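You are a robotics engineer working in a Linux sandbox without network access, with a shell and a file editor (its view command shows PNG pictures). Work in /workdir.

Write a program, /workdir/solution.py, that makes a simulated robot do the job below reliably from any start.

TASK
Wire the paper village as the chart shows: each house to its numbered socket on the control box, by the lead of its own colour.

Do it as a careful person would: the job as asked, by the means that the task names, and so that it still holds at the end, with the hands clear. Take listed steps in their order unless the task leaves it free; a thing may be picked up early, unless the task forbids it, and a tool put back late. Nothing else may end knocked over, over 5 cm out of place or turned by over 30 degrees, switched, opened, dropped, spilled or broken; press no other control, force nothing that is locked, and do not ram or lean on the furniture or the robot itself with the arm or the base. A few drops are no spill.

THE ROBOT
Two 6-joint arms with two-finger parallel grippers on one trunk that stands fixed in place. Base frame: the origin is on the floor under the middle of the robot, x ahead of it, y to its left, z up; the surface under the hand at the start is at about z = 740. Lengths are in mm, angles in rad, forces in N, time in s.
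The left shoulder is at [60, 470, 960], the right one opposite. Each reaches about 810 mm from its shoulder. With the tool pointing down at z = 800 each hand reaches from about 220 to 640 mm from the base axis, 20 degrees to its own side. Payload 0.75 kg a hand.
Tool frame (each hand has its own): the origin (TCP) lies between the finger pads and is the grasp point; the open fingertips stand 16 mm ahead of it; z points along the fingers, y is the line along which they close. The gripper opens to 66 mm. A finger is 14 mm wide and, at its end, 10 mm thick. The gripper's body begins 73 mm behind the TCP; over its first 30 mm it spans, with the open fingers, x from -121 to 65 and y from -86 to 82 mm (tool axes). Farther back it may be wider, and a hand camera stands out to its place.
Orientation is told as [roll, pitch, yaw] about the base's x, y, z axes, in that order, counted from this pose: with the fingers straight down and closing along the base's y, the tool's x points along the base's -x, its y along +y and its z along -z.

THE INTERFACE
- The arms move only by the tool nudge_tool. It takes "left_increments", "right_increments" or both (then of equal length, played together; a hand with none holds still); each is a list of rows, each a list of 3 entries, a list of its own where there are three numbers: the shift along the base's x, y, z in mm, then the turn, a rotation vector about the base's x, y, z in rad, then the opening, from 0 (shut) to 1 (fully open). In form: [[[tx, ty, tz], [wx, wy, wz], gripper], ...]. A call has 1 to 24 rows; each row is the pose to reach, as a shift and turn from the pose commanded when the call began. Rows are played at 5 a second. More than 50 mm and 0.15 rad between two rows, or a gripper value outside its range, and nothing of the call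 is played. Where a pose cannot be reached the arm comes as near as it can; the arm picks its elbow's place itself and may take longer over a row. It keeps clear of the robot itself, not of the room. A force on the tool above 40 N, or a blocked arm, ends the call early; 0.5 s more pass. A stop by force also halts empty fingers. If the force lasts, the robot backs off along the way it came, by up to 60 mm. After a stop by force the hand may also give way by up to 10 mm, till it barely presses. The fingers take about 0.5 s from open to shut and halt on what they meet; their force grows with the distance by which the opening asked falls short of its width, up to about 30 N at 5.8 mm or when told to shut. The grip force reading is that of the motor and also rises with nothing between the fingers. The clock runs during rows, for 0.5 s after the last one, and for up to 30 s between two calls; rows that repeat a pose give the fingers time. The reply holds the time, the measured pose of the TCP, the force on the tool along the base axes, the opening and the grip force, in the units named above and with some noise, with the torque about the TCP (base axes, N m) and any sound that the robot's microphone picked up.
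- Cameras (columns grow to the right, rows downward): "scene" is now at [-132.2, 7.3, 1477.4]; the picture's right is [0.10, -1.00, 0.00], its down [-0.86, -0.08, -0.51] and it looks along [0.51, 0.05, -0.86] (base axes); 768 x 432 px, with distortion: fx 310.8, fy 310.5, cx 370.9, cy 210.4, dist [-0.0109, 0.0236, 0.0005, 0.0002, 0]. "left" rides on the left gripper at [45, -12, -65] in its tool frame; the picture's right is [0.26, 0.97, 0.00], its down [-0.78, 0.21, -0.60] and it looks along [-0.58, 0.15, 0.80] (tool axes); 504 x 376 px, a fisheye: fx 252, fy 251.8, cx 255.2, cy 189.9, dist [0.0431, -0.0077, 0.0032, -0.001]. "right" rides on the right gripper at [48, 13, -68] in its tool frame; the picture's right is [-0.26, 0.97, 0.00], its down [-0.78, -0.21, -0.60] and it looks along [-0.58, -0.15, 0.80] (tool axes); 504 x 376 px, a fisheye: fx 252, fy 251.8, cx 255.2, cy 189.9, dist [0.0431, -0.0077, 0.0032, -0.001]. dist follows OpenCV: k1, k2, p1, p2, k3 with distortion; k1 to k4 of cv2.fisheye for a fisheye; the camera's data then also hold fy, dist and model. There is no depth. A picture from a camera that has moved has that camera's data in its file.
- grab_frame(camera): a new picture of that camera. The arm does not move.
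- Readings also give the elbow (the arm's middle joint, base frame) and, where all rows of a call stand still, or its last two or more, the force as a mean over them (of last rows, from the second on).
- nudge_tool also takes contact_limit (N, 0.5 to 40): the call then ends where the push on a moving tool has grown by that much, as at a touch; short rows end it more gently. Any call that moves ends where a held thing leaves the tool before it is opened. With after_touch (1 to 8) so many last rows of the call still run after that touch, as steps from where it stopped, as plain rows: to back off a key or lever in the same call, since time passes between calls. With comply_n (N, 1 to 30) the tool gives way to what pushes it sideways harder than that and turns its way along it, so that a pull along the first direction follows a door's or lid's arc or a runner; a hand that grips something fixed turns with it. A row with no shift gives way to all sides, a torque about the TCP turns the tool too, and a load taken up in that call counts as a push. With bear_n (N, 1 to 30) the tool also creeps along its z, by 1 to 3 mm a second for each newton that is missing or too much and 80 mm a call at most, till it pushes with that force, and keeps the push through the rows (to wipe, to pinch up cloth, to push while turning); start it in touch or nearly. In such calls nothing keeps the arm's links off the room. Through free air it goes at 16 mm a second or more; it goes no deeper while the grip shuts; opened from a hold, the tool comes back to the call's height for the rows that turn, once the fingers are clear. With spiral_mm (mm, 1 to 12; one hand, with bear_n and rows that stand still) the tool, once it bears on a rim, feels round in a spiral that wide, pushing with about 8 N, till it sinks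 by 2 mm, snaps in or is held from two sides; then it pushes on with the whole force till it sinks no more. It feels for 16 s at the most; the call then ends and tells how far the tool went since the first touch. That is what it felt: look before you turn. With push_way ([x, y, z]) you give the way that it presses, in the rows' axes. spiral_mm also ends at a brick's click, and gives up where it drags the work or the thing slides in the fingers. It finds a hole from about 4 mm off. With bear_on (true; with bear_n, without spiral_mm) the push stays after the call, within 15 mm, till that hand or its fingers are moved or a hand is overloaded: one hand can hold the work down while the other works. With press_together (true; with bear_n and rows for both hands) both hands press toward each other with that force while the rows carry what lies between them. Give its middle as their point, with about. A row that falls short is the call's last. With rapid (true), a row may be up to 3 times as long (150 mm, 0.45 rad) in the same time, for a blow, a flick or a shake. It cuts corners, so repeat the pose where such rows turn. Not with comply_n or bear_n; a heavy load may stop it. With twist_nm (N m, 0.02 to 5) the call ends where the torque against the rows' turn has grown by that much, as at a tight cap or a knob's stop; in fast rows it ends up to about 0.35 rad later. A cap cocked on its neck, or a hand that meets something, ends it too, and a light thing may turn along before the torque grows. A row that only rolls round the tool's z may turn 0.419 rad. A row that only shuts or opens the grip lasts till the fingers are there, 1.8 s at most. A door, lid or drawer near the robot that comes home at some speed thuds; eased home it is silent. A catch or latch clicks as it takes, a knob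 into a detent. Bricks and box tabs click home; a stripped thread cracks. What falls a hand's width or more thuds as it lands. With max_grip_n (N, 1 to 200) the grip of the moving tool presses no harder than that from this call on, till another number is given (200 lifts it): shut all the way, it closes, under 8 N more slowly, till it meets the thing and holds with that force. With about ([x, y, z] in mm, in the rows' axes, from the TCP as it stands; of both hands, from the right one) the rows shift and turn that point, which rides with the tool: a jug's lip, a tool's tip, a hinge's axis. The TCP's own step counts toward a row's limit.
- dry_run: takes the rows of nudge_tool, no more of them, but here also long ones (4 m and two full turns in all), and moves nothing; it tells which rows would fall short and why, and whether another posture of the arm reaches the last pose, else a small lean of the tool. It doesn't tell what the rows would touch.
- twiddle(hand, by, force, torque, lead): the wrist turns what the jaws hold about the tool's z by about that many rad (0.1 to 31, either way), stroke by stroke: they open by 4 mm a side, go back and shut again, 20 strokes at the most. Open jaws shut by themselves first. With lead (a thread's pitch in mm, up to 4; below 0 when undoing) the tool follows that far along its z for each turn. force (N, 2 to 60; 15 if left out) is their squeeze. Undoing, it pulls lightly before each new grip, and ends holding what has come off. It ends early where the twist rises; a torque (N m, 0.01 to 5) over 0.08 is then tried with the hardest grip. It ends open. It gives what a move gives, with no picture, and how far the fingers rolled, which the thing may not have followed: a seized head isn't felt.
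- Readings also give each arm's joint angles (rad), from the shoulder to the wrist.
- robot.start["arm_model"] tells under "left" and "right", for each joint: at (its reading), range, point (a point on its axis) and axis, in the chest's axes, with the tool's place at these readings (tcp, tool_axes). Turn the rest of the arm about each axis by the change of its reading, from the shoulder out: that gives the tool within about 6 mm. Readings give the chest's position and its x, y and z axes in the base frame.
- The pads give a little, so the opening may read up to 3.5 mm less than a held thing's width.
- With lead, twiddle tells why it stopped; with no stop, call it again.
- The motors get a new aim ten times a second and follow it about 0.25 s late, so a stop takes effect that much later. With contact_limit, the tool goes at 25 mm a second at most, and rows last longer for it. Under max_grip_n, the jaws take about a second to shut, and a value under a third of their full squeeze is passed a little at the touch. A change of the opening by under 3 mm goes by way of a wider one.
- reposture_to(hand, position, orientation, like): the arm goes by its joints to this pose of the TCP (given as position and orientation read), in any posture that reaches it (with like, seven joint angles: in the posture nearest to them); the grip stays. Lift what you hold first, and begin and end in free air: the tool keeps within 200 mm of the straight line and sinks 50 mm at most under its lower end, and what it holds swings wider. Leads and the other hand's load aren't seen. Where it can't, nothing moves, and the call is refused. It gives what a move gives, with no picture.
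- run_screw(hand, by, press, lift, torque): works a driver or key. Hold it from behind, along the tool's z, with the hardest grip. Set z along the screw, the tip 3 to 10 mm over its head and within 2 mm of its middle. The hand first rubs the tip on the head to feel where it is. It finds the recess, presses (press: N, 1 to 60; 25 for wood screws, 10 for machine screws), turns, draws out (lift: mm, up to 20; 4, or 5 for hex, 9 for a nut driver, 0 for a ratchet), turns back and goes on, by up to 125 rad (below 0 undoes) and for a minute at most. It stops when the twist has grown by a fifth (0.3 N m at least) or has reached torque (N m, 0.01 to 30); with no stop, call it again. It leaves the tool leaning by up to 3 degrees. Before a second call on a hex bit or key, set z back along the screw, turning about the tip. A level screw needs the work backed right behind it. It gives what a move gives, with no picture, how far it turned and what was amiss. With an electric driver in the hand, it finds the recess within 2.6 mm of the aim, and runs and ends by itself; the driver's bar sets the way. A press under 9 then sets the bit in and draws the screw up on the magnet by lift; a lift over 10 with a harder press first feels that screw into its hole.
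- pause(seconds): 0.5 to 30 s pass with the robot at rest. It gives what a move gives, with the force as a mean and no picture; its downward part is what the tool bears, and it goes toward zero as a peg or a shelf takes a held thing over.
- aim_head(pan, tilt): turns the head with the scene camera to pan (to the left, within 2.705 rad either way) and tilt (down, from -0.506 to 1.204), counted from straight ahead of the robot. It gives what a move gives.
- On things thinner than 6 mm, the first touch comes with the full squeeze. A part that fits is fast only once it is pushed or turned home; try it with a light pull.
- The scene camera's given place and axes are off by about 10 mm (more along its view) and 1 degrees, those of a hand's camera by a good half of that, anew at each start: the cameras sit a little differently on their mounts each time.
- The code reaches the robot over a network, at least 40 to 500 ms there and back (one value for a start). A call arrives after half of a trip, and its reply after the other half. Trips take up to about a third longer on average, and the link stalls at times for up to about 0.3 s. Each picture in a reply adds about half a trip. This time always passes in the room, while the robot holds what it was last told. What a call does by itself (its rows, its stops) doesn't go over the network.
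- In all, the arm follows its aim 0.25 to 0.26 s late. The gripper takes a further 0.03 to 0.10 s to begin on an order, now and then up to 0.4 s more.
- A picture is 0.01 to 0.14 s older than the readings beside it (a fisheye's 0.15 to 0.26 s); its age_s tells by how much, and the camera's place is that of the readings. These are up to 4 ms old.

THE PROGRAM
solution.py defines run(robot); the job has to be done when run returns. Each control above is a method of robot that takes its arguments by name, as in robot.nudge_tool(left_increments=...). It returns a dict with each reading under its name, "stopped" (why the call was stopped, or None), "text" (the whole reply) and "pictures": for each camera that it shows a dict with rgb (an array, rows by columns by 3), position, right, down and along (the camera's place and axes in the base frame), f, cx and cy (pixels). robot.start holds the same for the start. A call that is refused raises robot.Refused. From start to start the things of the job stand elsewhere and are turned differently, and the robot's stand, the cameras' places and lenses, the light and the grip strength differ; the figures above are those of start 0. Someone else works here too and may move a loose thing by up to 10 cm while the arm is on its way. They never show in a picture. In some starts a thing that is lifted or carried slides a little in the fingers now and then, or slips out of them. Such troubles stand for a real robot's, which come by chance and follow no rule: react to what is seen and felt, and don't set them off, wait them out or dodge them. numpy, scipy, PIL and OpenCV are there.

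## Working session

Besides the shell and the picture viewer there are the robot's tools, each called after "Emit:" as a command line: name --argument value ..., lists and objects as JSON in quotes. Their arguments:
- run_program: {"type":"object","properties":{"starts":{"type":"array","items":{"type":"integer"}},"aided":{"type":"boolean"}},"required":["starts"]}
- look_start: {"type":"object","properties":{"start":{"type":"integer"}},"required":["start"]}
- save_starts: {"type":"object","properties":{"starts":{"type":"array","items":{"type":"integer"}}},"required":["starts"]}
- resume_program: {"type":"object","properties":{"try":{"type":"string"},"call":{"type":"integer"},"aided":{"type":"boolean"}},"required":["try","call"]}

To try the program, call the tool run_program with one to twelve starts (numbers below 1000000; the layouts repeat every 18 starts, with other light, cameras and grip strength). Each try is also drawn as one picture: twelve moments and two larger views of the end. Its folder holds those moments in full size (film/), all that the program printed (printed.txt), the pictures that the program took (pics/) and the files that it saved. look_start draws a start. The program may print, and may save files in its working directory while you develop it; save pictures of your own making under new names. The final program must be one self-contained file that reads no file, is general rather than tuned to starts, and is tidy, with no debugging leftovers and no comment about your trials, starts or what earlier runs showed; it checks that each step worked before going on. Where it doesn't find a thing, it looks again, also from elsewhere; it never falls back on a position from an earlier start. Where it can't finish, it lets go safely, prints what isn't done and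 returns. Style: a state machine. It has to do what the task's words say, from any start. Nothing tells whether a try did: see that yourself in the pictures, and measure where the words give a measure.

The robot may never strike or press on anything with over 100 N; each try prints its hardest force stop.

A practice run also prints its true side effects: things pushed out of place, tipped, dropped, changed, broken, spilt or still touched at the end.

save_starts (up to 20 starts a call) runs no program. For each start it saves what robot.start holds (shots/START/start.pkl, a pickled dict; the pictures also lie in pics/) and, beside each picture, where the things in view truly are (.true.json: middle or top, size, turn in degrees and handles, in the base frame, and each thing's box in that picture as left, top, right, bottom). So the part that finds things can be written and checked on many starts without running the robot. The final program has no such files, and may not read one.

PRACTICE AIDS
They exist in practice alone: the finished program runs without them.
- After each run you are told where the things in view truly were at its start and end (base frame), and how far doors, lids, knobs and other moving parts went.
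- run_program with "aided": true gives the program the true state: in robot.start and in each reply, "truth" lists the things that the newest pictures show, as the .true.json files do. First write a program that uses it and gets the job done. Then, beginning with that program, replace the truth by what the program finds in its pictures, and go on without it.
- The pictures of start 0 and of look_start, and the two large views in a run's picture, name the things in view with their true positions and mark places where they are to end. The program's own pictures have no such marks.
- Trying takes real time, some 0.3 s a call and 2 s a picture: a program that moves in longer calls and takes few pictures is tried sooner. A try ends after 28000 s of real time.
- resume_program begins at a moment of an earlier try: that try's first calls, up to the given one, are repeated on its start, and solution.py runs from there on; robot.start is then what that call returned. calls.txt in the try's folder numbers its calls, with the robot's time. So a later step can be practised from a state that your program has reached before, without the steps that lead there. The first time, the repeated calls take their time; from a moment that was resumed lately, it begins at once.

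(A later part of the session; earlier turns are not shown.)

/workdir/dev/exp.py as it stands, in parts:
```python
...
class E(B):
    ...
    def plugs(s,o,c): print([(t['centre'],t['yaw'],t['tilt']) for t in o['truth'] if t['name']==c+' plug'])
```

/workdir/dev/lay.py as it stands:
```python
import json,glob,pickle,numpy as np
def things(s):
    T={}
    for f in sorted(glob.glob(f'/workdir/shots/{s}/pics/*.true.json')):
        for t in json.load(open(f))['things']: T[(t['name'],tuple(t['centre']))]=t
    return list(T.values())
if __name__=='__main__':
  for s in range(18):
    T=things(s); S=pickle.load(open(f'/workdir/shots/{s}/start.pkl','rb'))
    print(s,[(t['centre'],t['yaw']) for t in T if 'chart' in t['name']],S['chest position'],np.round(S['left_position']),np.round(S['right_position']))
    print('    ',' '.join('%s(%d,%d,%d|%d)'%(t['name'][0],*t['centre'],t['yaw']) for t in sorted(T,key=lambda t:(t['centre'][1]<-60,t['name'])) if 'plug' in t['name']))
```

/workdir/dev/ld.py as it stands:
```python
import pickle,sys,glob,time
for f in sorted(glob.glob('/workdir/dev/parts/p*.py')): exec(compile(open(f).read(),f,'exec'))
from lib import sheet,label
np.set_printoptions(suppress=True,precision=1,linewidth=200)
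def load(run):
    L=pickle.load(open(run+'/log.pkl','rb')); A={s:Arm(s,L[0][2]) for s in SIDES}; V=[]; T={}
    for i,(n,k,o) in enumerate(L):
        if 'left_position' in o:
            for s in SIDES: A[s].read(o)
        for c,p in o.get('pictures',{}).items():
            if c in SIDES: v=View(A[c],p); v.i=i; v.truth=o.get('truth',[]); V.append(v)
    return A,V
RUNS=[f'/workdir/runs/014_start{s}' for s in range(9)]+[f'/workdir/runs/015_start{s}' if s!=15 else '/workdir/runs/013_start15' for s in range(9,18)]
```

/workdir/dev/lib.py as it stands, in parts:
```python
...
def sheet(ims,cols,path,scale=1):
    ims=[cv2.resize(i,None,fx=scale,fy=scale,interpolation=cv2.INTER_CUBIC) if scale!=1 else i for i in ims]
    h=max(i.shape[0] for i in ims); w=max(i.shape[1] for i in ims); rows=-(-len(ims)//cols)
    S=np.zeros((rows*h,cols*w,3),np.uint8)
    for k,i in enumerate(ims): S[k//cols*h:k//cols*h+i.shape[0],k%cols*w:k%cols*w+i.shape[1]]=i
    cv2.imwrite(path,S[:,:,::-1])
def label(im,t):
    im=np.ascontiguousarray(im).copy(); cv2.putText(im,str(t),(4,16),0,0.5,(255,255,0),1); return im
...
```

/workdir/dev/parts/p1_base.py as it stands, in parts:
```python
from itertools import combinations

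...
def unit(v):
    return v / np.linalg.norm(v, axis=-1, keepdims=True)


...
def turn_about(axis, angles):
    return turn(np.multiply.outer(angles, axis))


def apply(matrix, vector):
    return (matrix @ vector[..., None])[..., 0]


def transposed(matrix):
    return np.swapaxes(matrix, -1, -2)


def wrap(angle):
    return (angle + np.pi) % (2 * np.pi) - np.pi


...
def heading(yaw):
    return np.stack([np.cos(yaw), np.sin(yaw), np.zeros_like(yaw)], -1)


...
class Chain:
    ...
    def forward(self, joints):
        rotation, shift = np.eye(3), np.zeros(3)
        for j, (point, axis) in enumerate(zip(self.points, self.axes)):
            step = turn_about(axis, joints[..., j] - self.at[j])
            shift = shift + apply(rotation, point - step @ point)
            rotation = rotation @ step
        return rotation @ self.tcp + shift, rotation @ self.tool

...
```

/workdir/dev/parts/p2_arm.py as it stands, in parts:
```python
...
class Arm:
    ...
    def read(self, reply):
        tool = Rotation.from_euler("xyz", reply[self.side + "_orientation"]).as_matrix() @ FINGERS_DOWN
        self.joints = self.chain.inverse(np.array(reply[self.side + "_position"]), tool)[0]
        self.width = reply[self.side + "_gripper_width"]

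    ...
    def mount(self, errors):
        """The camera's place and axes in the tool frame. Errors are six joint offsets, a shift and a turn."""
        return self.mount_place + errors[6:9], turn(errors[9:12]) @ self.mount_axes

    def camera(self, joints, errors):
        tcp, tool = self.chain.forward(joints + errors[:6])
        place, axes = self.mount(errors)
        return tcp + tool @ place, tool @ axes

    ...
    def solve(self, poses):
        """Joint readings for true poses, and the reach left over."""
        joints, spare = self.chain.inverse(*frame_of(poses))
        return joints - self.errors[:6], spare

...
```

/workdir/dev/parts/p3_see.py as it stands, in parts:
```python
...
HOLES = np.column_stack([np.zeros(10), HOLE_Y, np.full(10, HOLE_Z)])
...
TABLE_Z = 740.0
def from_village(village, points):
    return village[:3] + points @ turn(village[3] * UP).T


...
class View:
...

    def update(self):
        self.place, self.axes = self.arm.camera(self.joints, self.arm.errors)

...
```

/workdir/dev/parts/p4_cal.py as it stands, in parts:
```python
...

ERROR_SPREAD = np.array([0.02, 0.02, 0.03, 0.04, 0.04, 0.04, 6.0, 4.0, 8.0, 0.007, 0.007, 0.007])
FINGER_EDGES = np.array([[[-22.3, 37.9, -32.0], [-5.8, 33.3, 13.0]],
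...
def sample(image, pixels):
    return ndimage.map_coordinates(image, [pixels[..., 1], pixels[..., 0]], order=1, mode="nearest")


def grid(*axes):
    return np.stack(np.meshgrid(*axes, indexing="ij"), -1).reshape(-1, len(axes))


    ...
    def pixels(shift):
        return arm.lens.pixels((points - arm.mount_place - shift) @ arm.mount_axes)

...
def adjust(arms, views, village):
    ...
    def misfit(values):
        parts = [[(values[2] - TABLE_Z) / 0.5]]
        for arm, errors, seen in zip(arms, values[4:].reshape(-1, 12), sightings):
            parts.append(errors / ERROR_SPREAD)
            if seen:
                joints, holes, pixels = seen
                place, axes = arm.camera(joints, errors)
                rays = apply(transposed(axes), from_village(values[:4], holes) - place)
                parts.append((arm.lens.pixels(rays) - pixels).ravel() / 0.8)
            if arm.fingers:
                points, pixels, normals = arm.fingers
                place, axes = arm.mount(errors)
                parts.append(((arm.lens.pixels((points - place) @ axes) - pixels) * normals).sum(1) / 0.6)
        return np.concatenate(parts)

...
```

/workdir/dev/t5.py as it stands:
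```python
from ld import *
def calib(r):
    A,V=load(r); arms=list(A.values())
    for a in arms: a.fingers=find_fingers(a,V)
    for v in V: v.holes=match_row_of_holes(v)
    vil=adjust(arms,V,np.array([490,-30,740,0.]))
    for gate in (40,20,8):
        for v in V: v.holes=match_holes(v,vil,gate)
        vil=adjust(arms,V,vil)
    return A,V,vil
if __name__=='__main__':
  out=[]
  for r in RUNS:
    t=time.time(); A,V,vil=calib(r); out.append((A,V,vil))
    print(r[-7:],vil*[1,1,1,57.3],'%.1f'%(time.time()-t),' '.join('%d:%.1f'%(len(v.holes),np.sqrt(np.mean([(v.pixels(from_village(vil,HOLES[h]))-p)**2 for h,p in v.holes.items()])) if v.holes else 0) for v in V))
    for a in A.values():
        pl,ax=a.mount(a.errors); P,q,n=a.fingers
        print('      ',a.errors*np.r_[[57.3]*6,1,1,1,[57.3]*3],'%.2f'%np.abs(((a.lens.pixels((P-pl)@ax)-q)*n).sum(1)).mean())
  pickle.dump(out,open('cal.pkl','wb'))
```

```bash
cd /workdir/dev; cat > t6.py <<'E'
from ld import *
from scipy.sparse import lil_matrix
C=pickle.load(open('cal.pkl','rb'))
def lever(ch,J):
    R,t=np.eye(3),np.zeros(3); P=[];X=[]
    for j,(p,a) in enumerate(zip(ch.points,ch.axes)):
        P.append(np.broadcast_to(R@p+t,J[...,:3].shape)); X.append(np.broadcast_to(R@a,J[...,:3].shape)); s=turn_about(a,J[...,j]-ch.at[j]); t=t+apply(R,p-s@p); R=R@s
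    tcp,tool=ch.forward(J); com=tcp-100*tool[...,2]
    return np.stack([-np.cross(x,com-p)[...,2] for x,p in zip(X,P)],-1)/1000
D=[]
for k,(A,V,vil) in enumerate(C):
    L=pickle.load(open(RUNS[k]+'/log.pkl','rb'))
    for a in A.values():
        rows=[]; prev=None
        for v in V:
            if v.arm is not a: continue
            last=[o for n,_,o in L[:v.i+1] if 'left_position' in o][-1]
            d=np.zeros(6) if prev is None else np.clip((v.joints-prev)/.02,-1,1); prev=v.joints
            if last.get('stopped') or np.linalg.norm(last[a.side+'_wrist_force'])>22: continue
            rows+=[(v.joints,h,p,d,v.i) for h,p in v.holes.items()]
        J,H,P,Dd,I=[np.array(c) for c in zip(*rows)]
        D.append((k,a,J,H,P,Dd,lever(a.chain,J),I))
NG=10+1+3+6+6+1; NA=12+3
def one(d,g,vil,e,on):
    k,a,J,H,P,Dd,Lv,I=d; g=g*on[:NG]; f=e[12:]*on[NG:]
    holes=HOLES+np.c_[np.zeros(10),g[:10],np.full(10,g[10])]
    pl,ax=a.camera(J+Lv*g[14:20]+Dd*g[20:26],e[:12]); lens=lambda r:(a.lens.pixels(r)-a.lens.centre)*(1+f[0]+g[26])+a.lens.centre+f[1:]
    r1=(lens(apply(transposed(ax),from_village(vil,holes[H])-pl))-P).ravel()
    p,q,n=a.fingers; pl,ax=a.mount(e); p=p+[g[11],0,g[12]]+np.sign(p[:,1:2])*[0,g[13],0]
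    return np.r_[r1/.5,((lens((p-pl)@ax)-q)*n).sum(1)/.6,e/np.r_[ERROR_SPREAD,.01,3,3]]
gs=np.r_[[1]*10,1,3,3,1,[.1]*6,[.005]*6,.01]
def fit(on):
    x0=np.concatenate([np.zeros(NG)]+[c[2] for c in C]+[np.r_[d[1].errors,0,0,0] for d in D]); o=NG+72
    def parts(x): return [one(d,x[:NG],x[NG+4*d[0]:NG+4*d[0]+4],x[o+NA*i:o+NA*i+NA],on) for i,d in enumerate(D)]
    def res(x): return np.concatenate(parts(x)+[x[:NG]/gs,(x[NG+2:o:4]-740)/.05])
    n=[len(p) for p in parts(x0)]; S=lil_matrix((sum(n)+NG+18,len(x0))); s=0
    for i,(d,m) in enumerate(zip(D,n)):
        S[s:s+m,:NG]=1; S[s:s+m,NG+4*d[0]:NG+4*d[0]+4]=1; S[s:s+m,o+NA*i:o+NA*i+NA]=1; s+=m
    for j in range(NG): S[s+j,j]=1
    for j in range(18): S[s+NG+j,NG+2+4*j]=1
    sc=np.concatenate([gs,[5,5,5,.02]*18]+[np.r_[ERROR_SPREAD,.01,3,3]]*36)
    from scipy.optimize._numdiff import approx_derivative,group_columns
    S=S.tocsc(); gr=group_columns(S); z=x0/sc; F=lambda z:res(z*sc)
    for it in range(6):
        r=F(z); Jm=approx_derivative(F,z,method='2-point',abs_step=1e-5,sparsity=(S,gr)).toarray(); w=1/(1+(r/2)**2)
        z=z-np.linalg.solve(Jm.T@(w[:,None]*Jm),Jm.T@(w*r))
    x=z*sc; r=F(z); pr=parts(x); hr=np.concatenate([p[:2*len(d[2])]*.5 for p,d in zip(pr,D)])
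    print('cost %.0f holes mad %.2f p90 %.2f'%((2*np.log1p((r/2)**2)).sum(),np.median(abs(hr))*1.48,np.percentile(abs(hr),90)))
    print('   Y',x[:10],'Z',x[10:11],'fing',x[11:14],'grav',x[14:20]*57.3,'back',np.round(x[20:26]*573,1),'f%',x[26]*100); E=x[o:].reshape(-1,NA)*np.r_[[57.3]*6,1,1,1,[57.3]*3,100,1,1]
    print('   mean',E.mean(0),'\n   sd',E.std(0)); return x,pr
def sw(*r):
    on=np.zeros(NG+3)
    for a,b in r: on[a:b]=1
    return on
if __name__=='__main__':
  for name,on in (('none',sw()),('geom',sw((0,14))),('geom+lens',sw((0,14),(26,30))),('geom+grav',sw((0,20))),('geom+back',sw((0,14),(20,26))),('all',sw((0,30)))):
    print(name,end=' '); x,pr=fit(on)
  print(x[NG:NG+72].reshape(-1,4)*[1,1,1,57.3])
E
time python t6.py
```

```text
none cost 1360 holes mad 0.36 p90 1.17
   Y [0. 0. 0. 0. 0. 0. 0. 0. 0. 0.] Z [0.] fing [0. 0. 0.] grav [0. 0. 0. 0. 0. 0.] back [0. 0. 0. 0. 0. 0.] f% 0.0
   mean [-0.   0.1  0.2  0.4 -0.3 -0.5 -3.9 -0.4  1.  -0.2  0.3 -0.1  0.   0.   0. ] 
   sd [1.1 0.5 0.6 2.5 1.1 2.3 5.2 3.1 7.1 0.5 0.4 0.4 0.  0.  0. ]
geom cost 654 holes mad 0.25 p90 0.52
   Y [-0.1 -0.2 -0.2 -0.1 -0.1  0.1  0.1  0.2  0.2  0.1] Z [-0.2] fing [2.8 0.9 0.7] grav [0. 0. 0. 0. 0. 0.] back [0. 0. 0. 0. 0. 0.] f% 0.0
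   mean [-0.1  0.2 -0.1  0.3 -0.  -0.6 -0.1 -0.2  0.4 -0.1  0.  -0.   0.   0.   0. ] 
   sd [1.  0.3 0.4 2.6 1.1 2.3 5.4 3.1 7.2 0.3 0.3 0.4 0.  0.  0. ]
geom+lens cost 614 holes mad 0.24 p90 0.48
   Y [-0.2 -0.3 -0.2 -0.2 -0.1  0.   0.1  0.3  0.3  0.2] Z [0.] fing [2.7 0.7 0.7] grav [0. 0. 0. 0. 0. 0.] back [0. 0. 0. 0. 0. 0.] f% 0.06005031758789159
   mean [-0.1  0.2 -0.1  0.3 -0.  -0.6 -0.1 -0.2  0.1 -0.   0.  -0.   0.  -0.3 -0.2] 
   sd [1.1 0.3 0.4 2.6 1.1 2.3 5.4 3.1 7.3 0.3 0.2 0.4 0.4 1.2 0.9]
geom+grav cost 644 holes mad 0.24 p90 0.52
   Y [-0.1 -0.2 -0.1 -0.1  0.   0.1  0.1  0.1  0.2  0.1] Z [0.2] fing [2.8 1.3 0.7] grav [ 0.   0.6 -0.6  0.8  0.7 -0. ] back [0. 0. 0. 0. 0. 0.] f% 0.0
   mean [-0.1 -0.2  0.2  0.3 -0.  -0.6 -0.  -0.2  0.7 -0.1  0.  -0.   0.   0.   0. ] 
   sd [1.1 0.4 0.4 2.6 1.1 2.3 5.4 3.1 7.2 0.3 0.3 0.4 0.  0.  0. ]
geom+back cost 639 holes mad 0.23 p90 0.51
   Y [ 0.  -0.1 -0.1 -0.1  0.   0.1  0.   0.1  0.  -0.1] Z [0.] fing [2.8 1.4 0.7] grav [0. 0. 0. 0. 0. 0.] back [ 0.2  0.  -0.2 -0.3 -0.1  0.2] f% 0.0
   mean [-0.1  0.   0.   0.3 -0.1 -0.7 -0.  -0.2  0.9 -0.1 -0.  -0.   0.   0.   0. ] 
   sd [1.  0.4 0.5 2.6 1.1 2.3 5.4 3.1 7.2 0.3 0.3 0.4 0.  0.  0. ]
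all cost 597 holes mad 0.22 p90 0.49
   Y [-0.  -0.1 -0.1 -0.  -0.   0.1  0.1  0.1  0.1  0. ] Z [0.5] fing [2.7 1.1 0.7] grav [ 0.   0.2 -0.4 -0.6 -0.2 -0. ] back [ 0.2 -0.1 -0.2 -0.3 -0.   0.3] f% 0.03490146471638036
   mean [-0.1 -0.2  0.2  0.3 -0.1 -0.7 -0.  -0.2  0.5 -0.   0.  -0.  -0.  -0.2 -0.2] 
   sd [1.  0.4 0.5 2.6 1.1 2.3 5.4 3.1 7.3 0.2 0.2 0.4 0.4 1.3 0.9]
[[468.5  13.  740.    0.4]
 [472.2   9.3 740.   -0. ]
 [467.4 -36.8 740.    0.6]
 [471.6  12.3 740.    0.2]
 [465.6   9.9 740.   -0.1]
 [516.3 -48.3 740.   -1. ]
 [468.1   7.3 740.    0. ]
 [470.6  10.3 740.    0. ]
 [470.1 -37.3 740.    0.4]
 [470.2   7.7 740.   -0. ]
 [515.2  16.2 740.    0.7]
 [474.7  13.8 740.    0.4]
 [469.9 -91.2 740.   -0.2]
 [465.4   9.6 740.   -0.2]
 [468.1   9.6 740.   -0.3]
 [521.5 -36.5 740.    0.5]
 [472.4   5.9 740.   -0.4]
 [465.3  10.1 740.    0.4]]
real	0m39.177s
user	0m43.627s
sys	0m0.803s
```

```bash
cd /workdir/dev; python - <<'E'
import re
s=open('parts/p4_cal.py').read()
s=s.replace('''ERROR_SPREAD = np.array([0.02, 0.02, 0.03, 0.04, 0.04, 0.04, 6.0, 4.0, 8.0, 0.007, 0.007, 0.007])''','''ERROR_SPREAD = np.array([0.01, 0.008, 0.01, 0.03, 0.025, 0.04, 6.0, 4.0, 8.0, 0.007, 0.007, 0.007])''')
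s=re.sub(r'FINGER_EDGES = .*?\]\]\]\)','''FINGER_EDGES = np.array([[[-19.5, 38.6, -31.0], [-3.0, 34.0, 14.0]],
                         [[0.3, 33.7, 17.0], [5.3, 33.7, 17.0]],
                         [[8.1, 37.6, 14.0], [15.0, 51.3, -19.0]]])''',s,flags=re.S)
s=s.replace('ravel() / 0.8','ravel() / 0.4')
open('parts/p4_cal.py','w').write(s)
E
python t5.py | grep start; cat > t7.py <<'E'
from ld import *
from lay import things
C=pickle.load(open('cal.pkl','rb')); rows=[]; ims=[]
for k,(A,V,vil) in enumerate(C):
    for v in V[-4:] if k!=15 else V[-6:-2]:
        g=grid(np.arange(520,100,-1.5),np.arange(480,-640,-1.5)); px=v.pixels(np.c_[g,np.full(len(g),746.3)]).reshape(280,-1,2).astype(np.float32)
        im=cv2.remap(v.rgb,px[...,0],px[...,1],cv2.INTER_LINEAR).astype(np.uint8)
        for t in things(k):
            if 'plug' in t['name']: cv2.circle(im,(int((480-t['centre'][1])/1.5),int((520-t['centre'][0])/1.5)),1,(255,255,255),-1)
        if k in (7,14,16,12): ims.append(label(im,k))
sheet([ims[4*i+j] for i in range(4) for j in (0,1,3)],3,'v/a.png',.9)
E
python t7.py
```

```text
_start0 [469.4  12.  739.1   0.4] 3.3 4:0.2 3:0.2 8:0.1 6:0.3 7:0.2 5:0.4 6:0.1 3:0.2 3:0.3 2:0.5 2:0.1 3:0.3 5:0.1 1:0.5
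_start1 [472.2   9.2 738.8   0. ] 3.5 0:0.0 1:0.1 7:0.2 5:0.2 7:0.5 4:0.2 5:0.1 3:0.4 2:0.4 1:0.3 2:0.2 3:0.4 6:0.2 1:0.5
_start2 [468.  -37.  739.5   0.6] 2.9 1:0.1 5:0.2 6:0.6 6:0.3 7:0.5 3:0.5 4:0.2 2:0.3 2:0.7 0:0.0 1:0.3 2:0.2 5:0.2 2:0.2
_start3 [473.6  11.7 740.7   0.1] 2.9 1:3.9 4:0.1 7:0.4 6:0.3 7:0.6 3:0.4 3:0.5 1:0.4 2:0.4 1:0.2 1:0.8 1:0.3 5:0.2 2:0.6
_start4 [467.1   9.2 739.6  -0.1] 3.9 2:0.3 5:0.3 7:0.3 4:0.2 8:0.3 5:0.5 6:0.3 3:0.3 3:0.7 1:0.9 2:0.3 3:0.6 6:0.3 2:0.8
_start5 [517.1 -48.3 740.2  -1. ] 2.5 3:0.2 3:0.2 8:0.2 7:0.2 5:0.4 6:0.3 3:0.4 2:0.2 2:0.1 2:0.2 3:0.5 4:0.2 5:0.3 2:0.6
_start6 [468.7   6.6 739.4  -0. ] 2.5 3:0.3 3:0.1 7:0.3 4:0.2 7:0.7 2:0.8 7:0.9 2:0.4 3:0.5 1:0.2 2:0.2 3:0.4 5:0.4 2:0.8
_start7 [471.1   9.8 740.9   0.1] 2.3 0:0.0 3:0.2 7:0.1 6:0.1 8:0.3 3:0.1 4:0.3 1:0.2 2:0.9 1:0.2 4:0.4 3:0.3 6:0.2 1:0.4
_start8 [470.6 -37.9 739.6   0.4] 2.2 0:0.0 2:0.1 7:0.2 8:0.2 7:0.2 6:0.3 3:0.2 4:0.2 2:0.3 2:0.2 1:0.3 4:0.1 4:0.2 2:0.3
_start9 [470.8   7.2 740.   -0. ] 2.6 0:0.0 4:0.2 7:0.2 5:0.3 3:0.5 3:0.2 1:0.5 3:0.2 0:0.0 1:0.5 2:0.3 3:0.4 6:0.2 2:0.4
start10 [514.7  14.4 741.    0.7] 2.6 3:0.2 2:0.2 8:0.2 8:0.4 7:0.1 3:0.4 4:0.1 2:0.6 1:0.7 1:0.3 2:0.5 3:0.2 6:0.3 1:0.4
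start11 [475.3  13.1 740.1   0.4] 3.4 0:0.0 6:0.3 8:0.5 4:0.8 8:0.7 3:0.6 5:0.8 1:0.3 3:1.1 2:0.6 2:0.5 0:0.0 6:0.2 0:0.0
start12 [470.3 -91.3 740.1  -0.1] 3.3 0:0.0 4:0.1 6:0.5 7:0.3 6:0.5 3:0.4 3:0.4 2:0.5 2:0.7 2:0.4 1:0.2 5:0.3 4:0.2 3:0.3
start13 [465.    9.6 739.8  -0.1] 2.1 2:0.2 4:0.3 8:0.4 4:0.4 7:0.4 4:0.5 1:1.7 1:0.4 0:0.0 1:0.9 2:0.2 3:0.2 6:0.1 2:0.4
start14 [473.3  13.4 740.5  -0.1] 3.0 0:0.0 2:0.1 8:0.3 2:2.2 4:0.4 2:4.4 6:0.2 1:0.2 3:0.4 1:0.4 2:0.3 3:1.0 3:0.2 0:0.0
start15 [521.6 -37.  739.9   0.5] 3.4 0:0.0 3:0.1 8:0.1 7:0.1 2:0.2 4:0.1 5:0.1 2:0.3 3:0.5 3:0.3 6:0.2 7:0.2 1:0.5 1:0.3
start16 [470.7   8.6 740.1  -0.1] 2.6 4:0.1 3:0.3 8:0.2 5:0.2 5:0.5 3:0.2 5:0.5 3:0.1 0:0.0 1:0.6 1:0.1 2:0.2 5:0.2 2:0.2
start17 [465.9   9.4 739.8   0.3] 3.8 2:4.5 3:0.1 7:0.3 5:0.3 7:0.6 6:0.3 4:0.5 3:0.4 2:0.9 1:0.1 2:0.3 3:0.2 5:0.3 1:0.5
```

View /workdir/dev/v/a.png

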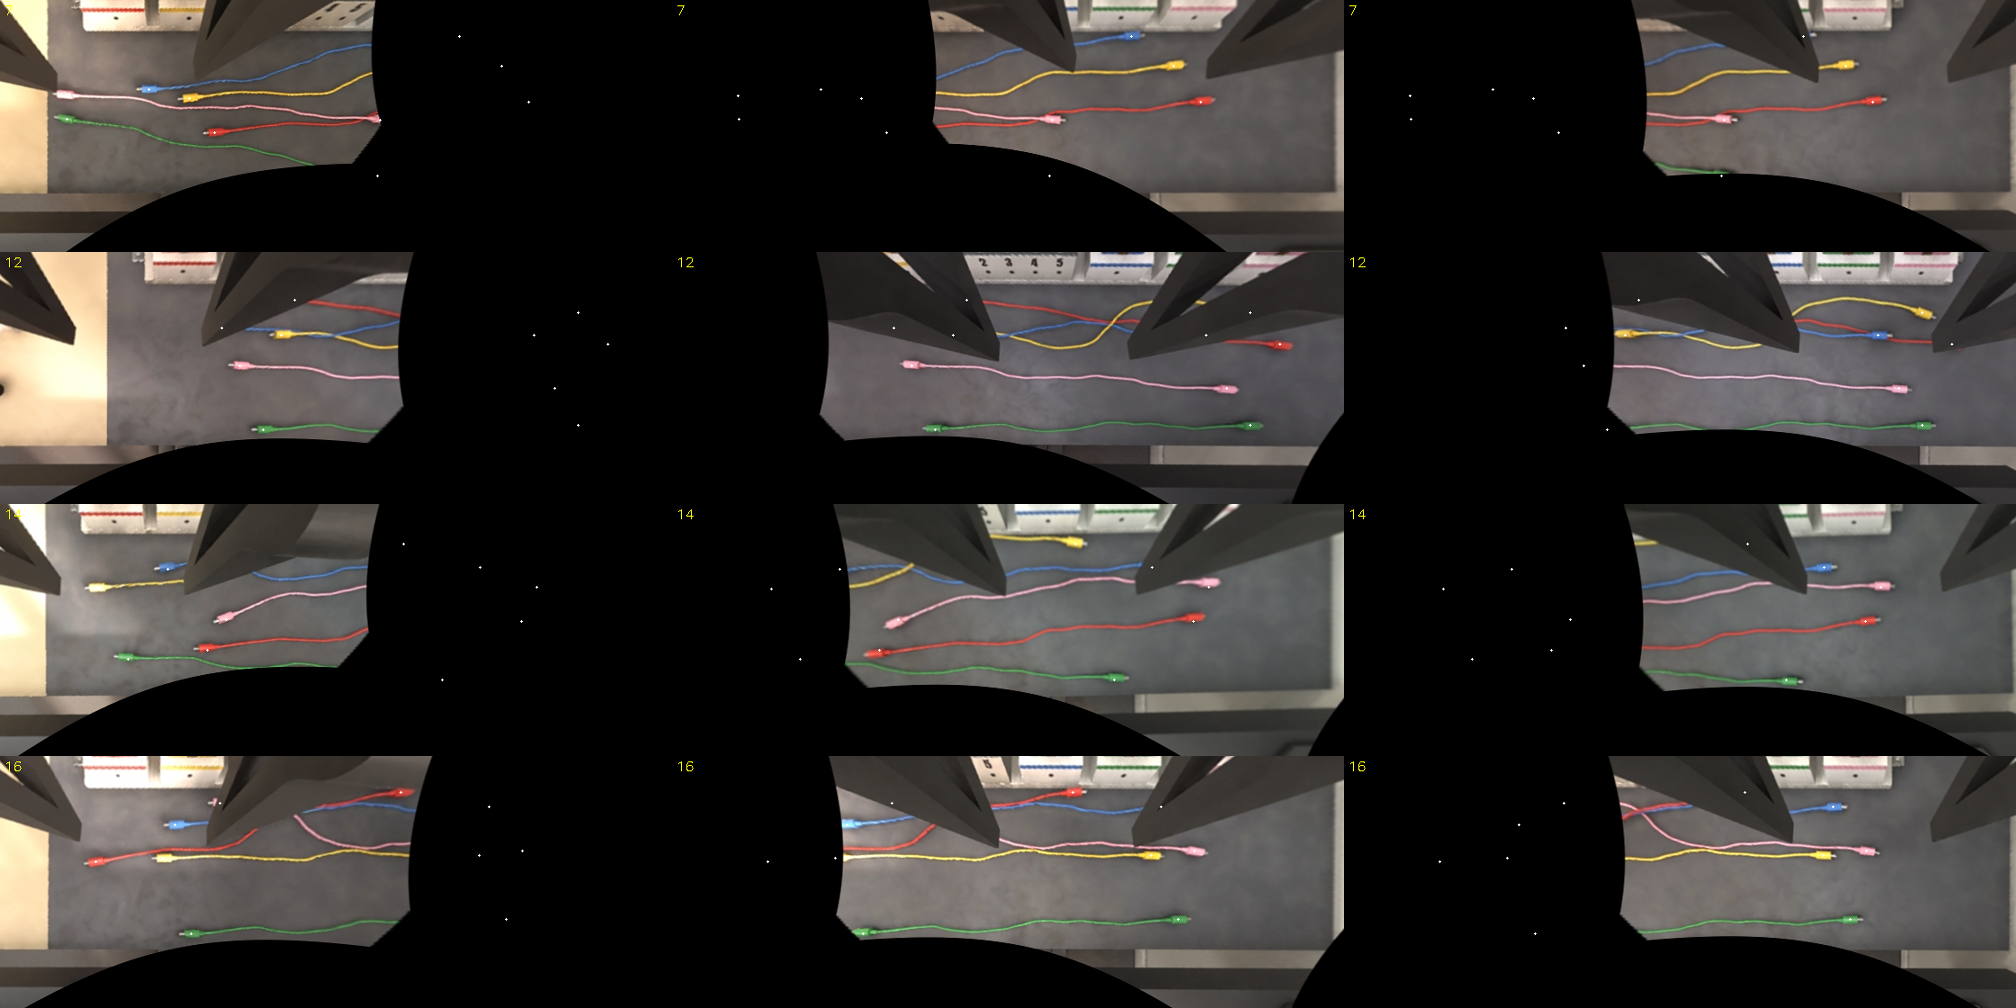

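```bash
cd /workdir/dev; cat > t8.py <<'E'
from ld import *
from lay import things
C=pickle.load(open('cal.pkl','rb')); D=[]
def med(v,P):
    px=v.pixels(P); return np.median([sample(v.rgb[...,c],px) for c in range(3)],1)
for k,(A,V,vil) in enumerate(C):
  for a in A.values():
    vs=[v for v in V if v.arm is a]
    W=[med(v,from_village(vil,HOLES[h]+[[0,y,z] for y in(-9,9) for z in (-6,0,6)])) for v in vs for h in v.holes if h in HOUSES]
    W=np.median([w/w.mean() for w in W],0); M=[]
    for v in vs[1:]:
        for t in things(k):
            if 'plug' not in t['name']: continue
            c=np.array(t['centre'],float); p=v.pixels(c)
            if not(15<p[0]<490 and 8<p[1]<170): continue
            col=med(v,c+grid([-2,0,2],[-5,0,5],[0])); mat=med(v,c+grid([-22,-16,16,22],[-20,0,20],[-6]))
            if np.ptp(col/W)<25: continue
            D.append((k,t['name'].split()[0],col,mat,W)); M.append(mat/W/(mat/W).mean())
    print(k,a.side[0],np.round(W,2).tolist(),np.round(np.median(M,0),2).tolist(),end=' | ')
  print()
pickle.dump(D,open('col.pkl','wb'))
def hs(c): h=cv2.cvtColor(np.float32([[c]]),cv2.COLOR_RGB2HSV)[0,0]; return [(h[0]+60)%360-60,h[1]*100,h[2],np.ptp(c)]
for n in ('red','yellow','blue','green','pink'):
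    X=[d for d in D if d[1]==n]
    print(n,len(X),np.median([d[2]/d[4] for d in X],0))
    for nm,f in (('raw',lambda d:d[2]),('white',lambda d:d[2]/d[4]),('mat',lambda d:d[2]/d[3]*d[3].mean())): print('   ',nm,np.round(np.percentile([hs(f(d)) for d in X],[0,3,50,97,100],0).T).astype(int).tolist())
E
python t8.py
```

```text
0 l [1.0399999618530273, 0.9900000095367432, 0.9700000286102295] [0.9700000286102295, 0.9900000095367432, 1.0499999523162842] | 0 r [1.0199999809265137, 1.0, 0.9800000190734863] [0.9700000286102295, 0.9800000190734863, 1.0399999618530273] | 
1 l [1.0399999618530273, 1.0, 0.9599999785423279] [0.9800000190734863, 0.9900000095367432, 1.0199999809265137] | 1 r [1.0700000524520874, 1.0099999904632568, 0.9200000166893005] [0.9800000190734863, 0.9900000095367432, 1.0299999713897705] | 
2 l [1.0499999523162842, 1.0, 0.949999988079071] [0.9800000190734863, 0.9800000190734863, 1.0399999618530273] | 2 r [1.0399999618530273, 1.0, 0.9599999785423279] [0.9800000190734863, 0.9900000095367432, 1.0299999713897705] | 
3 l [0.9900000095367432, 1.0, 1.0099999904632568] [0.9700000286102295, 0.9900000095367432, 1.0399999618530273] | 3 r [0.9800000190734863, 1.0099999904632568, 1.0099999904632568] [0.9599999785423279, 0.9900000095367432, 1.0499999523162842] | 
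4 l [1.0399999618530273, 1.0099999904632568, 0.949999988079071] [0.9800000190734863, 0.9900000095367432, 1.0299999713897705] | 4 r [1.0199999809265137, 1.0199999809265137, 0.9599999785423279] [0.9800000190734863, 0.9900000095367432, 1.0299999713897705] | 
5 l [1.0399999618530273, 1.0, 0.9599999785423279] [0.9700000286102295, 0.9800000190734863, 1.0399999618530273] | 5 r [1.0499999523162842, 1.0, 0.949999988079071] [1.0, 0.9800000190734863, 1.0299999713897705] | 
6 l [1.059999942779541, 1.0, 0.9399999976158142] [0.9900000095367432, 0.9900000095367432, 1.0199999809265137] | 6 r [1.0499999523162842, 1.0, 0.949999988079071] [0.9900000095367432, 0.9900000095367432, 1.0199999809265137] | 
7 l [1.1299999952316284, 1.0099999904632568, 0.8600000143051147] [0.9399999976158142, 0.9900000095367432, 1.0700000524520874] | 7 r [1.0499999523162842, 1.0, 0.949999988079071] [0.9900000095367432, 1.0, 1.0099999904632568] | 
8 l [1.0800000429153442, 1.0099999904632568, 0.9100000262260437] [0.9800000190734863, 0.9900000095367432, 1.0299999713897705] | 8 r [1.0499999523162842, 1.0199999809265137, 0.9300000071525574] [0.9800000190734863, 0.9900000095367432, 1.0299999713897705] | 
9 l [1.0299999713897705, 1.0, 0.9599999785423279] [0.9800000190734863, 0.9900000095367432, 1.0399999618530273] | 9 r [1.0399999618530273, 1.0, 0.9599999785423279] [0.9800000190734863, 0.9800000190734863, 1.0399999618530273] | 
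10 l [1.0299999713897705, 1.0, 0.9700000286102295] [0.9800000190734863, 0.9900000095367432, 1.0299999713897705] | 10 r [1.0399999618530273, 0.9900000095367432, 0.9599999785423279] [0.9700000286102295, 0.9900000095367432, 1.0399999618530273] | 
11 l [1.0099999904632568, 1.0, 0.9900000095367432] [0.9599999785423279, 0.9900000095367432, 1.0499999523162842] | 11 r [1.0099999904632568, 1.0, 0.9900000095367432] [0.9599999785423279, 0.9900000095367432, 1.0499999523162842] | 
12 l [1.100000023841858, 0.9900000095367432, 0.9100000262260437] [0.9599999785423279, 0.9900000095367432, 1.0499999523162842] | 12 r [1.0399999618530273, 0.9900000095367432, 0.9800000190734863] [0.9700000286102295, 0.9800000190734863, 1.0499999523162842] | 
13 l [0.9800000190734863, 1.0, 1.0099999904632568] [0.9700000286102295, 0.9900000095367432, 1.0399999618530273] | 13 r [1.0199999809265137, 1.0, 0.9800000190734863] [0.9700000286102295, 0.9800000190734863, 1.0399999618530273] | 
14 l [1.090000033378601, 1.0099999904632568, 0.9100000262260437] [0.949999988079071, 1.0, 1.059999942779541] | 14 r [1.0199999809265137, 1.0199999809265137, 0.9700000286102295] [0.9700000286102295, 0.9900000095367432, 1.0399999618530273] | 
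15 l [0.9900000095367432, 0.9900000095367432, 1.0199999809265137] [0.9700000286102295, 0.9900000095367432, 1.0399999618530273] | 15 r [1.0299999713897705, 1.0, 0.9700000286102295] [0.9700000286102295, 0.9900000095367432, 1.0399999618530273] | 
16 l [1.0299999713897705, 1.0, 0.949999988079071] [1.0, 0.9800000190734863, 1.0099999904632568] | 16 r [1.0499999523162842, 1.0, 0.949999988079071] [0.9700000286102295, 0.9900000095367432, 1.0399999618530273] | 
17 l [1.059999942779541, 1.0, 0.9399999976158142] [0.9900000095367432, 0.9900000095367432, 1.0199999809265137] | 17 r [1.059999942779541, 1.0, 0.9399999976158142] [0.9900000095367432, 0.9900000095367432, 1.0299999713897705] | 
red 84 [195.6  71.6  65.7]
    raw [[-1, 1, 4, 7, 9], [35, 45, 69, 75, 76], [73, 116, 202, 255, 255], [32, 51, 141, 177, 184]]
    white [[-2, -1, 3, 5, 7], [33, 42, 66, 72, 73], [72, 114, 196, 245, 246], [29, 49, 131, 159, 171]]
    mat [[1, 2, 4, 7, 9], [35, 43, 68, 74, 77], [72, 117, 200, 249, 255], [30, 52, 137, 168, 178]]
yellow 94 [226.1 198.3  77.4]
    raw [[37, 42, 47, 59, 60], [22, 51, 68, 75, 78], [69, 125, 236, 255, 255], [27, 66, 157, 182, 190]]
    white [[38, 45, 49, 65, 71], [18, 45, 65, 74, 77], [69, 122, 226, 254, 260], [27, 59, 145, 169, 182]]
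    mat [[37, 43, 48, 65, 92], [20, 47, 67, 75, 77], [68, 124, 235, 257, 266], [25, 64, 152, 175, 181]]
blue 108 [ 76.7 118.6 189.7]
    raw [[205, 212, 217, 224, 239], [22, 42, 56, 64, 71], [91, 113, 183, 249, 255], [23, 56, 102, 128, 134]]
    white [[208, 214, 217, 223, 235], [26, 47, 60, 64, 70], [92, 116, 190, 267, 274], [28, 66, 115, 150, 166]]
    mat [[205, 210, 216, 222, 236], [22, 45, 57, 62, 65], [86, 108, 180, 256, 267], [23, 61, 104, 142, 150]]
green 73 [ 79.9 150.5  91.8]
    raw [[112, 114, 124, 133, 136], [32, 35, 45, 50, 52], [102, 112, 152, 212, 232], [34, 47, 66, 82, 89]]
    white [[126, 127, 130, 135, 138], [34, 37, 46, 52, 52], [102, 112, 150, 213, 231], [35, 46, 69, 86, 88]]
    mat [[122, 123, 125, 128, 134], [32, 36, 45, 51, 52], [104, 115, 151, 214, 233], [33, 45, 69, 84, 87]]
pink 86 [224.4 161.7 186.1]
    raw [[-32, -27, -15, -5, -4], [7, 14, 29, 36, 39], [128, 135, 234, 255, 255], [17, 31, 66, 79, 87]]
    white [[-46, -41, -22, 253, 299], [12, 12, 28, 34, 34], [121, 133, 224, 257, 268], [27, 31, 59, 73, 74]]
    mat [[-46, -34, -14, -9, 248], [8, 11, 29, 35, 36], [117, 135, 231, 260, 271], [19, 24, 61, 79, 82]]
```

```bash
cd /workdir/dev; python - <<'E'
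from ld import *
A,V=load('/workdir/runs/010_start0')
print([(v.i,v.arm.side[0],v.width) for v in V])
sheet([label(v.rgb[::-1,::-1].astype(np.uint8),v.i) for v in V[2:11]],3,'v/a.png',1.3)
E
```

```text
[(0, 'r', 65.5), (0, 'l', 66.0), (8, 'l', 26.1), (11, 'l', 11.8), (13, 'l', 11.8), (18, 'l', 11.8), (33, 'l', 11.8), (52, 'l', 11.8)]
```

View /workdir/dev/v/a.png

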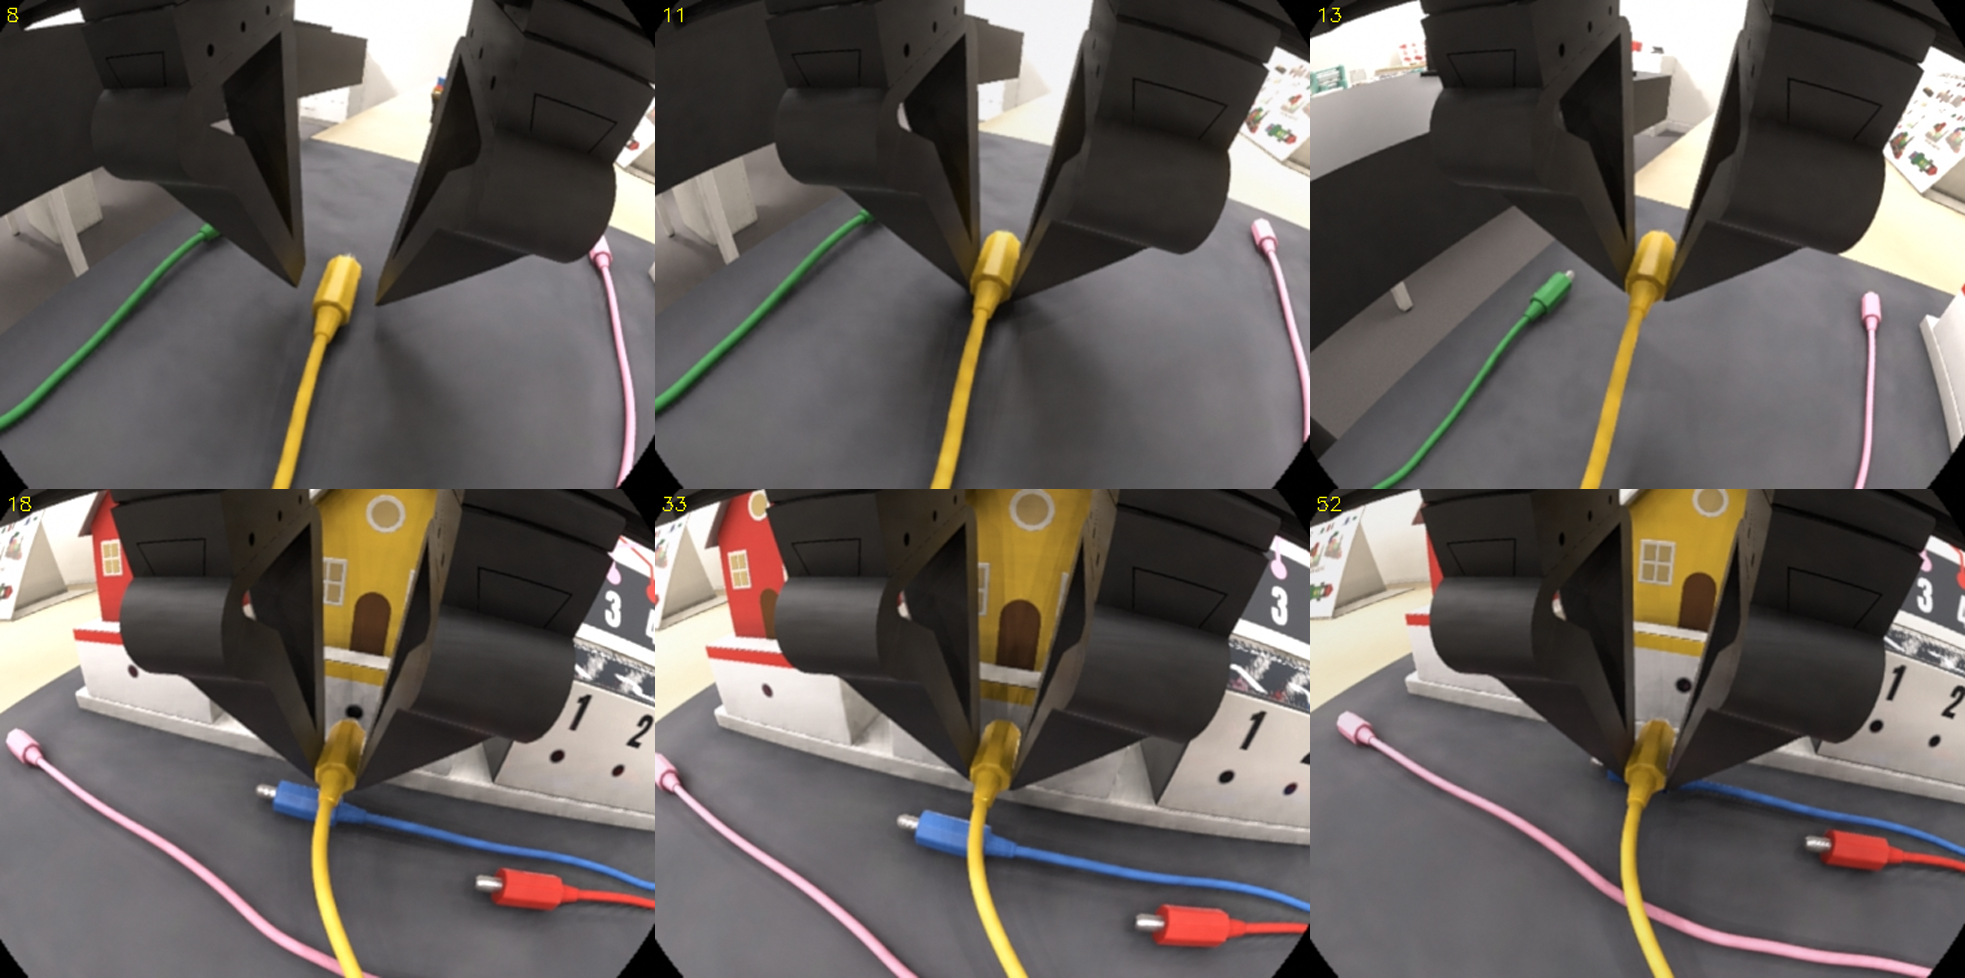

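```bash
cd /workdir/dev; cat > parts/p5_plug.py <<'E'


# ---------------------------------------------------------------- colours and plugs

# hue and its tolerance in degrees, the chroma that counts in full, and the range of saturation
COLOURS = {"red": (3, 16, 100, 0.3, 1.2), "yellow": (49, 20, 110, 0.3, 1.2), "green": (130, 35, 55, 0.1, 1.2),
           "blue": (217, 25, 90, 0.2, 1.2), "pink": (-27, 24, 45, 0.0, 0.55)}
PLUG_RADIUS = 6.4
PLUG_HALF = 12.0
PIN = 10.0
LYING_Z = TABLE_Z + 6.3


def tints_of(rgb):
    """For each lead's colour, how fully each pixel has it."""
    hue, saturation, value = cv2.split(cv2.cvtColor(np.float32(rgb), cv2.COLOR_RGB2HSV))
    tints = {}
    for name, (middle, tolerance, full, low, high) in COLOURS.items():
        weight = np.exp(-(((hue - middle + 180) % 360 - 180) / tolerance) ** 4)
        weight *= np.clip(np.minimum(saturation - low, high - saturation) / 0.12, 0, 1)
        tints[name] = np.tanh(1.3 * weight * saturation * value / full)
    return tints


def white_of(views, village):
    """The colour that the white plinths have in these pictures."""
    around = grid([0], [-9, 9], [-6, 0, 6])
    seen = [[np.median(sample(channel, view.pixels(from_village(village, HOLES[hole] + around))))
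             for channel in cv2.split(view.rgb)] for view in views for hole in view.holes]
    white = np.median(unit(np.array(seen)), axis=0)
    return white / white.mean()


def climb(score, start, step):
    """The values near the start that give the highest score, and that score."""
    values, step = np.array(start, float), np.array(step, float)
    moves = grid(*[[0, -1, 1]] * len(values))
    for _ in range(5):
        for _ in range(8):
            scores = score(values + moves * step)
            values = values + moves[scores.argmax()] * step
            if scores.argmax() == 0:
                break
        step = step / 2
    return values, scores.max()


def plug_likeness(view, colour, centres, axes):
    """How well the picture shows a plug of this colour at each centre, with its pin along the axis: 1 at best."""
    centres, axes = centres[:, None], axes[:, None]
    sight = unit(view.place - centres)
    facing = (sight * axes).sum(-1, keepdims=True)
    across = unit(np.cross(axes, sight))
    toward, ahead = np.cross(across, axes), np.cross(sight, across)
    points, normals = [], []
    for side in (-across, across):
        along = np.linspace(-9, 9, 5)[:, None]
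        points.append(along * axes + PLUG_RADIUS * side)
        normals.append(np.repeat(side, len(along), axis=1))
    for end, angles in ((1, [30, 50, 70, 90, 110, 130, 150]), (-1, [25, 42, 138, 155])):
        cos, sin = np.cos(np.radians(angles))[:, None], np.sin(np.radians(angles))[:, None]
        points.append(end * PLUG_HALF * axes + PLUG_RADIUS * (cos * across - end * np.sign(facing) * sin * toward))
        normals.append(unit(np.abs(facing) * cos * across + end * sin * ahead))
    points, normals = centres + np.concatenate(points, 1), np.concatenate(normals, 1)

    def tint(places):
        return sample(view.tints[colour], view.pixels(places))

    edges = [tint(points - width * normals) - tint(points + width * normals) for width in (0.6, 1.5, 3.5)]
    tail = tint(centres - np.array([[16], [20], [24]]) * axes)
    return 0.85 * np.mean(edges, axis=(0, 2)) + 0.15 * tail.mean(1)


class Plug:
    """A plug that lies on the table."""

    def __init__(self, view, colour, near):
        def score(values):
            centres = np.column_stack([values[:, :2], np.full(len(values), LYING_Z)])
            return plug_likeness(view, colour, centres, heading(values[:, 2]))

        guesses = grid(near[0] + np.arange(-9, 10, 3), near[1] + np.arange(-9, 10, 3), np.arange(24) * np.pi / 12)
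        values, self.likeness = climb(score, guesses[score(guesses).argmax()], [1.5, 1.5, 0.12])
        self.colour = colour
        self.centre = np.r_[values[:2], LYING_Z]
        self.yaw = wrap(values[2])
        self.distance = np.linalg.norm(self.centre - view.place)


class Table:
    """The strip of table before the village as some pictures show it: the leads on it and their loose plugs."""

    CELL = 1.5
    CORNER = np.array([-340.0, -620.0, LYING_Z - TABLE_Z])
    SHAPE = (222, 740)

    def __init__(self, views, village):
        self.village = village
        cells = grid(*map(np.arange, self.SHAPE), [0]).reshape(*self.SHAPE, 3)
        places = from_village(village, self.CORNER + self.CELL * cells)
        self.leads = {colour: np.zeros(self.SHAPE, bool) for colour in COLOURS}
        found = []
        for view in views:
            pixels = view.pixels(places).astype(np.float32)
            for colour in COLOURS:
                lead = cv2.remap(view.tints[colour], pixels, None, cv2.INTER_LINEAR) > 0.45
                self.leads[colour] |= lead
                thickness = cv2.distanceTransform(lead.astype(np.uint8), cv2.DIST_L2, 0) * self.CELL
                for _ in range(4):
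                    cell = np.unravel_index(thickness.argmax(), self.SHAPE)
                    if thickness[cell] > 4.0:
                        found.append(Plug(view, colour, places[cell]))
                        thickness[np.linalg.norm(places - places[cell], axis=-1) < 16] = 0
        self.plugs = []
        for plug in sorted(found, key=lambda plug: plug.distance / 2000 - plug.likeness):
            same = [other for other in self.plugs if other.colour == plug.colour]
            if plug.likeness > 0.4 and all(np.linalg.norm(other.centre - plug.centre) > 20 for other in same):
                self.plugs.append(plug)
E
python - <<'E'
s=open('/workdir/dev/parts/p3_see.py').read()
s=s.replace('''    def update(self):
        self.place''','''    @cached_property
    def tints(self):
        return tints_of(self.rgb / self.arm.white)

    def update(self):
        self.place''')
open('/workdir/dev/parts/p3_see.py','w').write(s)
s=open('/workdir/dev/parts/p1_base.py').read()
s=s.replace('from itertools','from functools import cached_property\nfrom itertools')
open('/workdir/dev/parts/p1_base.py','w').write(s)
E
cat > t9.py <<'E'
from ld import *
from lay import things
C=pickle.load(open('cal.pkl','rb')); R=[]
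for k,(A,V,vil) in enumerate(C):
    for a in A.values(): a.white=white_of([v for v in V if v.arm is a],vil)
    t0=time.time(); T=Table(V[-4:] if k!=15 else V[-6:-2],vil); s=''; tr=[t for t in things(k) if 'plug' in t['name']]
    for p in T.plugs:
        t=min(tr,key=lambda t:np.linalg.norm(t['centre']-p.centre)+100*(p.colour not in t['name'])); e=p.centre-t['centre']; ey=np.degrees(wrap(p.yaw-np.radians(t['yaw']+(90 if t['centre'][1]>-60 else -90))))
        if np.linalg.norm(e)<15: R.append([*e[:2],ey,p.likeness*100])
        if np.linalg.norm(e)>6 or abs(ey)>15 or p.likeness<.5: s+=' %s(%d,%d e%d,%d|%d L%.2f)'%(p.colour,*p.centre[:2],*e[:2],ey,p.likeness)
    print(k,len(T.plugs),'%.1f'%(time.time()-t0),s)
print(np.percentile(R,[0,5,50,95,100],0))
E
python t9.py
```

```text
0 10 5.5 
1 11 6.1  pink(309,-142 e29,109|10 L0.41) pink(309,-168 e29,83|-155 L0.41)
2 10 4.8  blue(380,274 e-5,2|0 L0.64)
3 11 3.1  red(300,-207 e6,3|3 L0.74) yellow(330,241 e3,-22|2 L0.44) yellow(352,14 e25,-249|-169 L0.42)
4 10 3.5 
5 11 3.5  red(343,21 e-1,-5|-2 L0.79) red(453,-492 e-11,-6|-2 L0.76) blue(431,-345 e-8,-6|0 L0.72) green(362,-445 e-10,-6|0 L0.70) yellow(372,-356 e-8,-6|-1 L0.68) pink(363,-231 e-5,-7|-1 L0.66) blue(455,179 e0,-6|1 L0.67) yellow(423,163 e0,-5|169 L0.52) pink(365,-154 e-3,69|-175 L0.44) pink(368,-134 e0,89|171 L0.42)
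6 10 6.1 
7 8 4.8 
8 10 5.5  green(244,-269 e0,80|6 L0.41)
9 11 5.2  pink(345,-4 e32,188|-12 L0.45)
10 10 5.0  red(331,108 e-5,3|1 L0.77) green(325,320 e-7,3|0 L0.71) yellow(405,215 e-6,3|2 L0.65) blue(465,218 e-5,5|0 L0.62) pink(372,126 e-6,3|0 L0.53)
11 11 4.9  red(287,-295 e5,2|-1 L0.73) yellow(434,126 e5,3|0 L0.71) green(247,-321 e5,2|-1 L0.66) yellow(408,-396 e6,0|1 L0.62) pink(340,-401 e5,0|1 L0.59) blue(447,-312 e6,1|1 L0.59) blue(371,181 e10,-18|169 L0.41)
12 12 4.6  green(232,-326 e0,157|-7 L0.44) blue(383,-344 e2,65|-2 L0.40)
13 10 5.7  red(243,-376 e-7,1|-1 L0.70) yellow(381,-387 e-7,0|0 L0.67) pink(255,-317 e-6,1|-1 L0.66) blue(424,-358 e-6,-1|-2 L0.61)
14 9 5.0  pink(322,108 e-4,5|1 L0.54)
15 11 5.4  yellow(434,63 e-1,-25|179 L0.41)
16 10 6.6  blue(414,128 e8,-59|0 L0.41) pink(409,-32 e-32,-146|-44 L0.44)
17 9 4.3  red(264,233 e-6,-1|0 L0.78) blue(408,322 e-6,0|0 L0.71) yellow(350,245 e-6,-1|0 L0.59)
[[-11.5  -7.7  -4.   51.7]
 [ -6.6  -4.   -1.6  58.8]
 [  0.3  -0.    0.1  69.8]
 [  4.6   3.4   2.2  78.4]
 [  6.2   5.7 169.9  82.9]]
```

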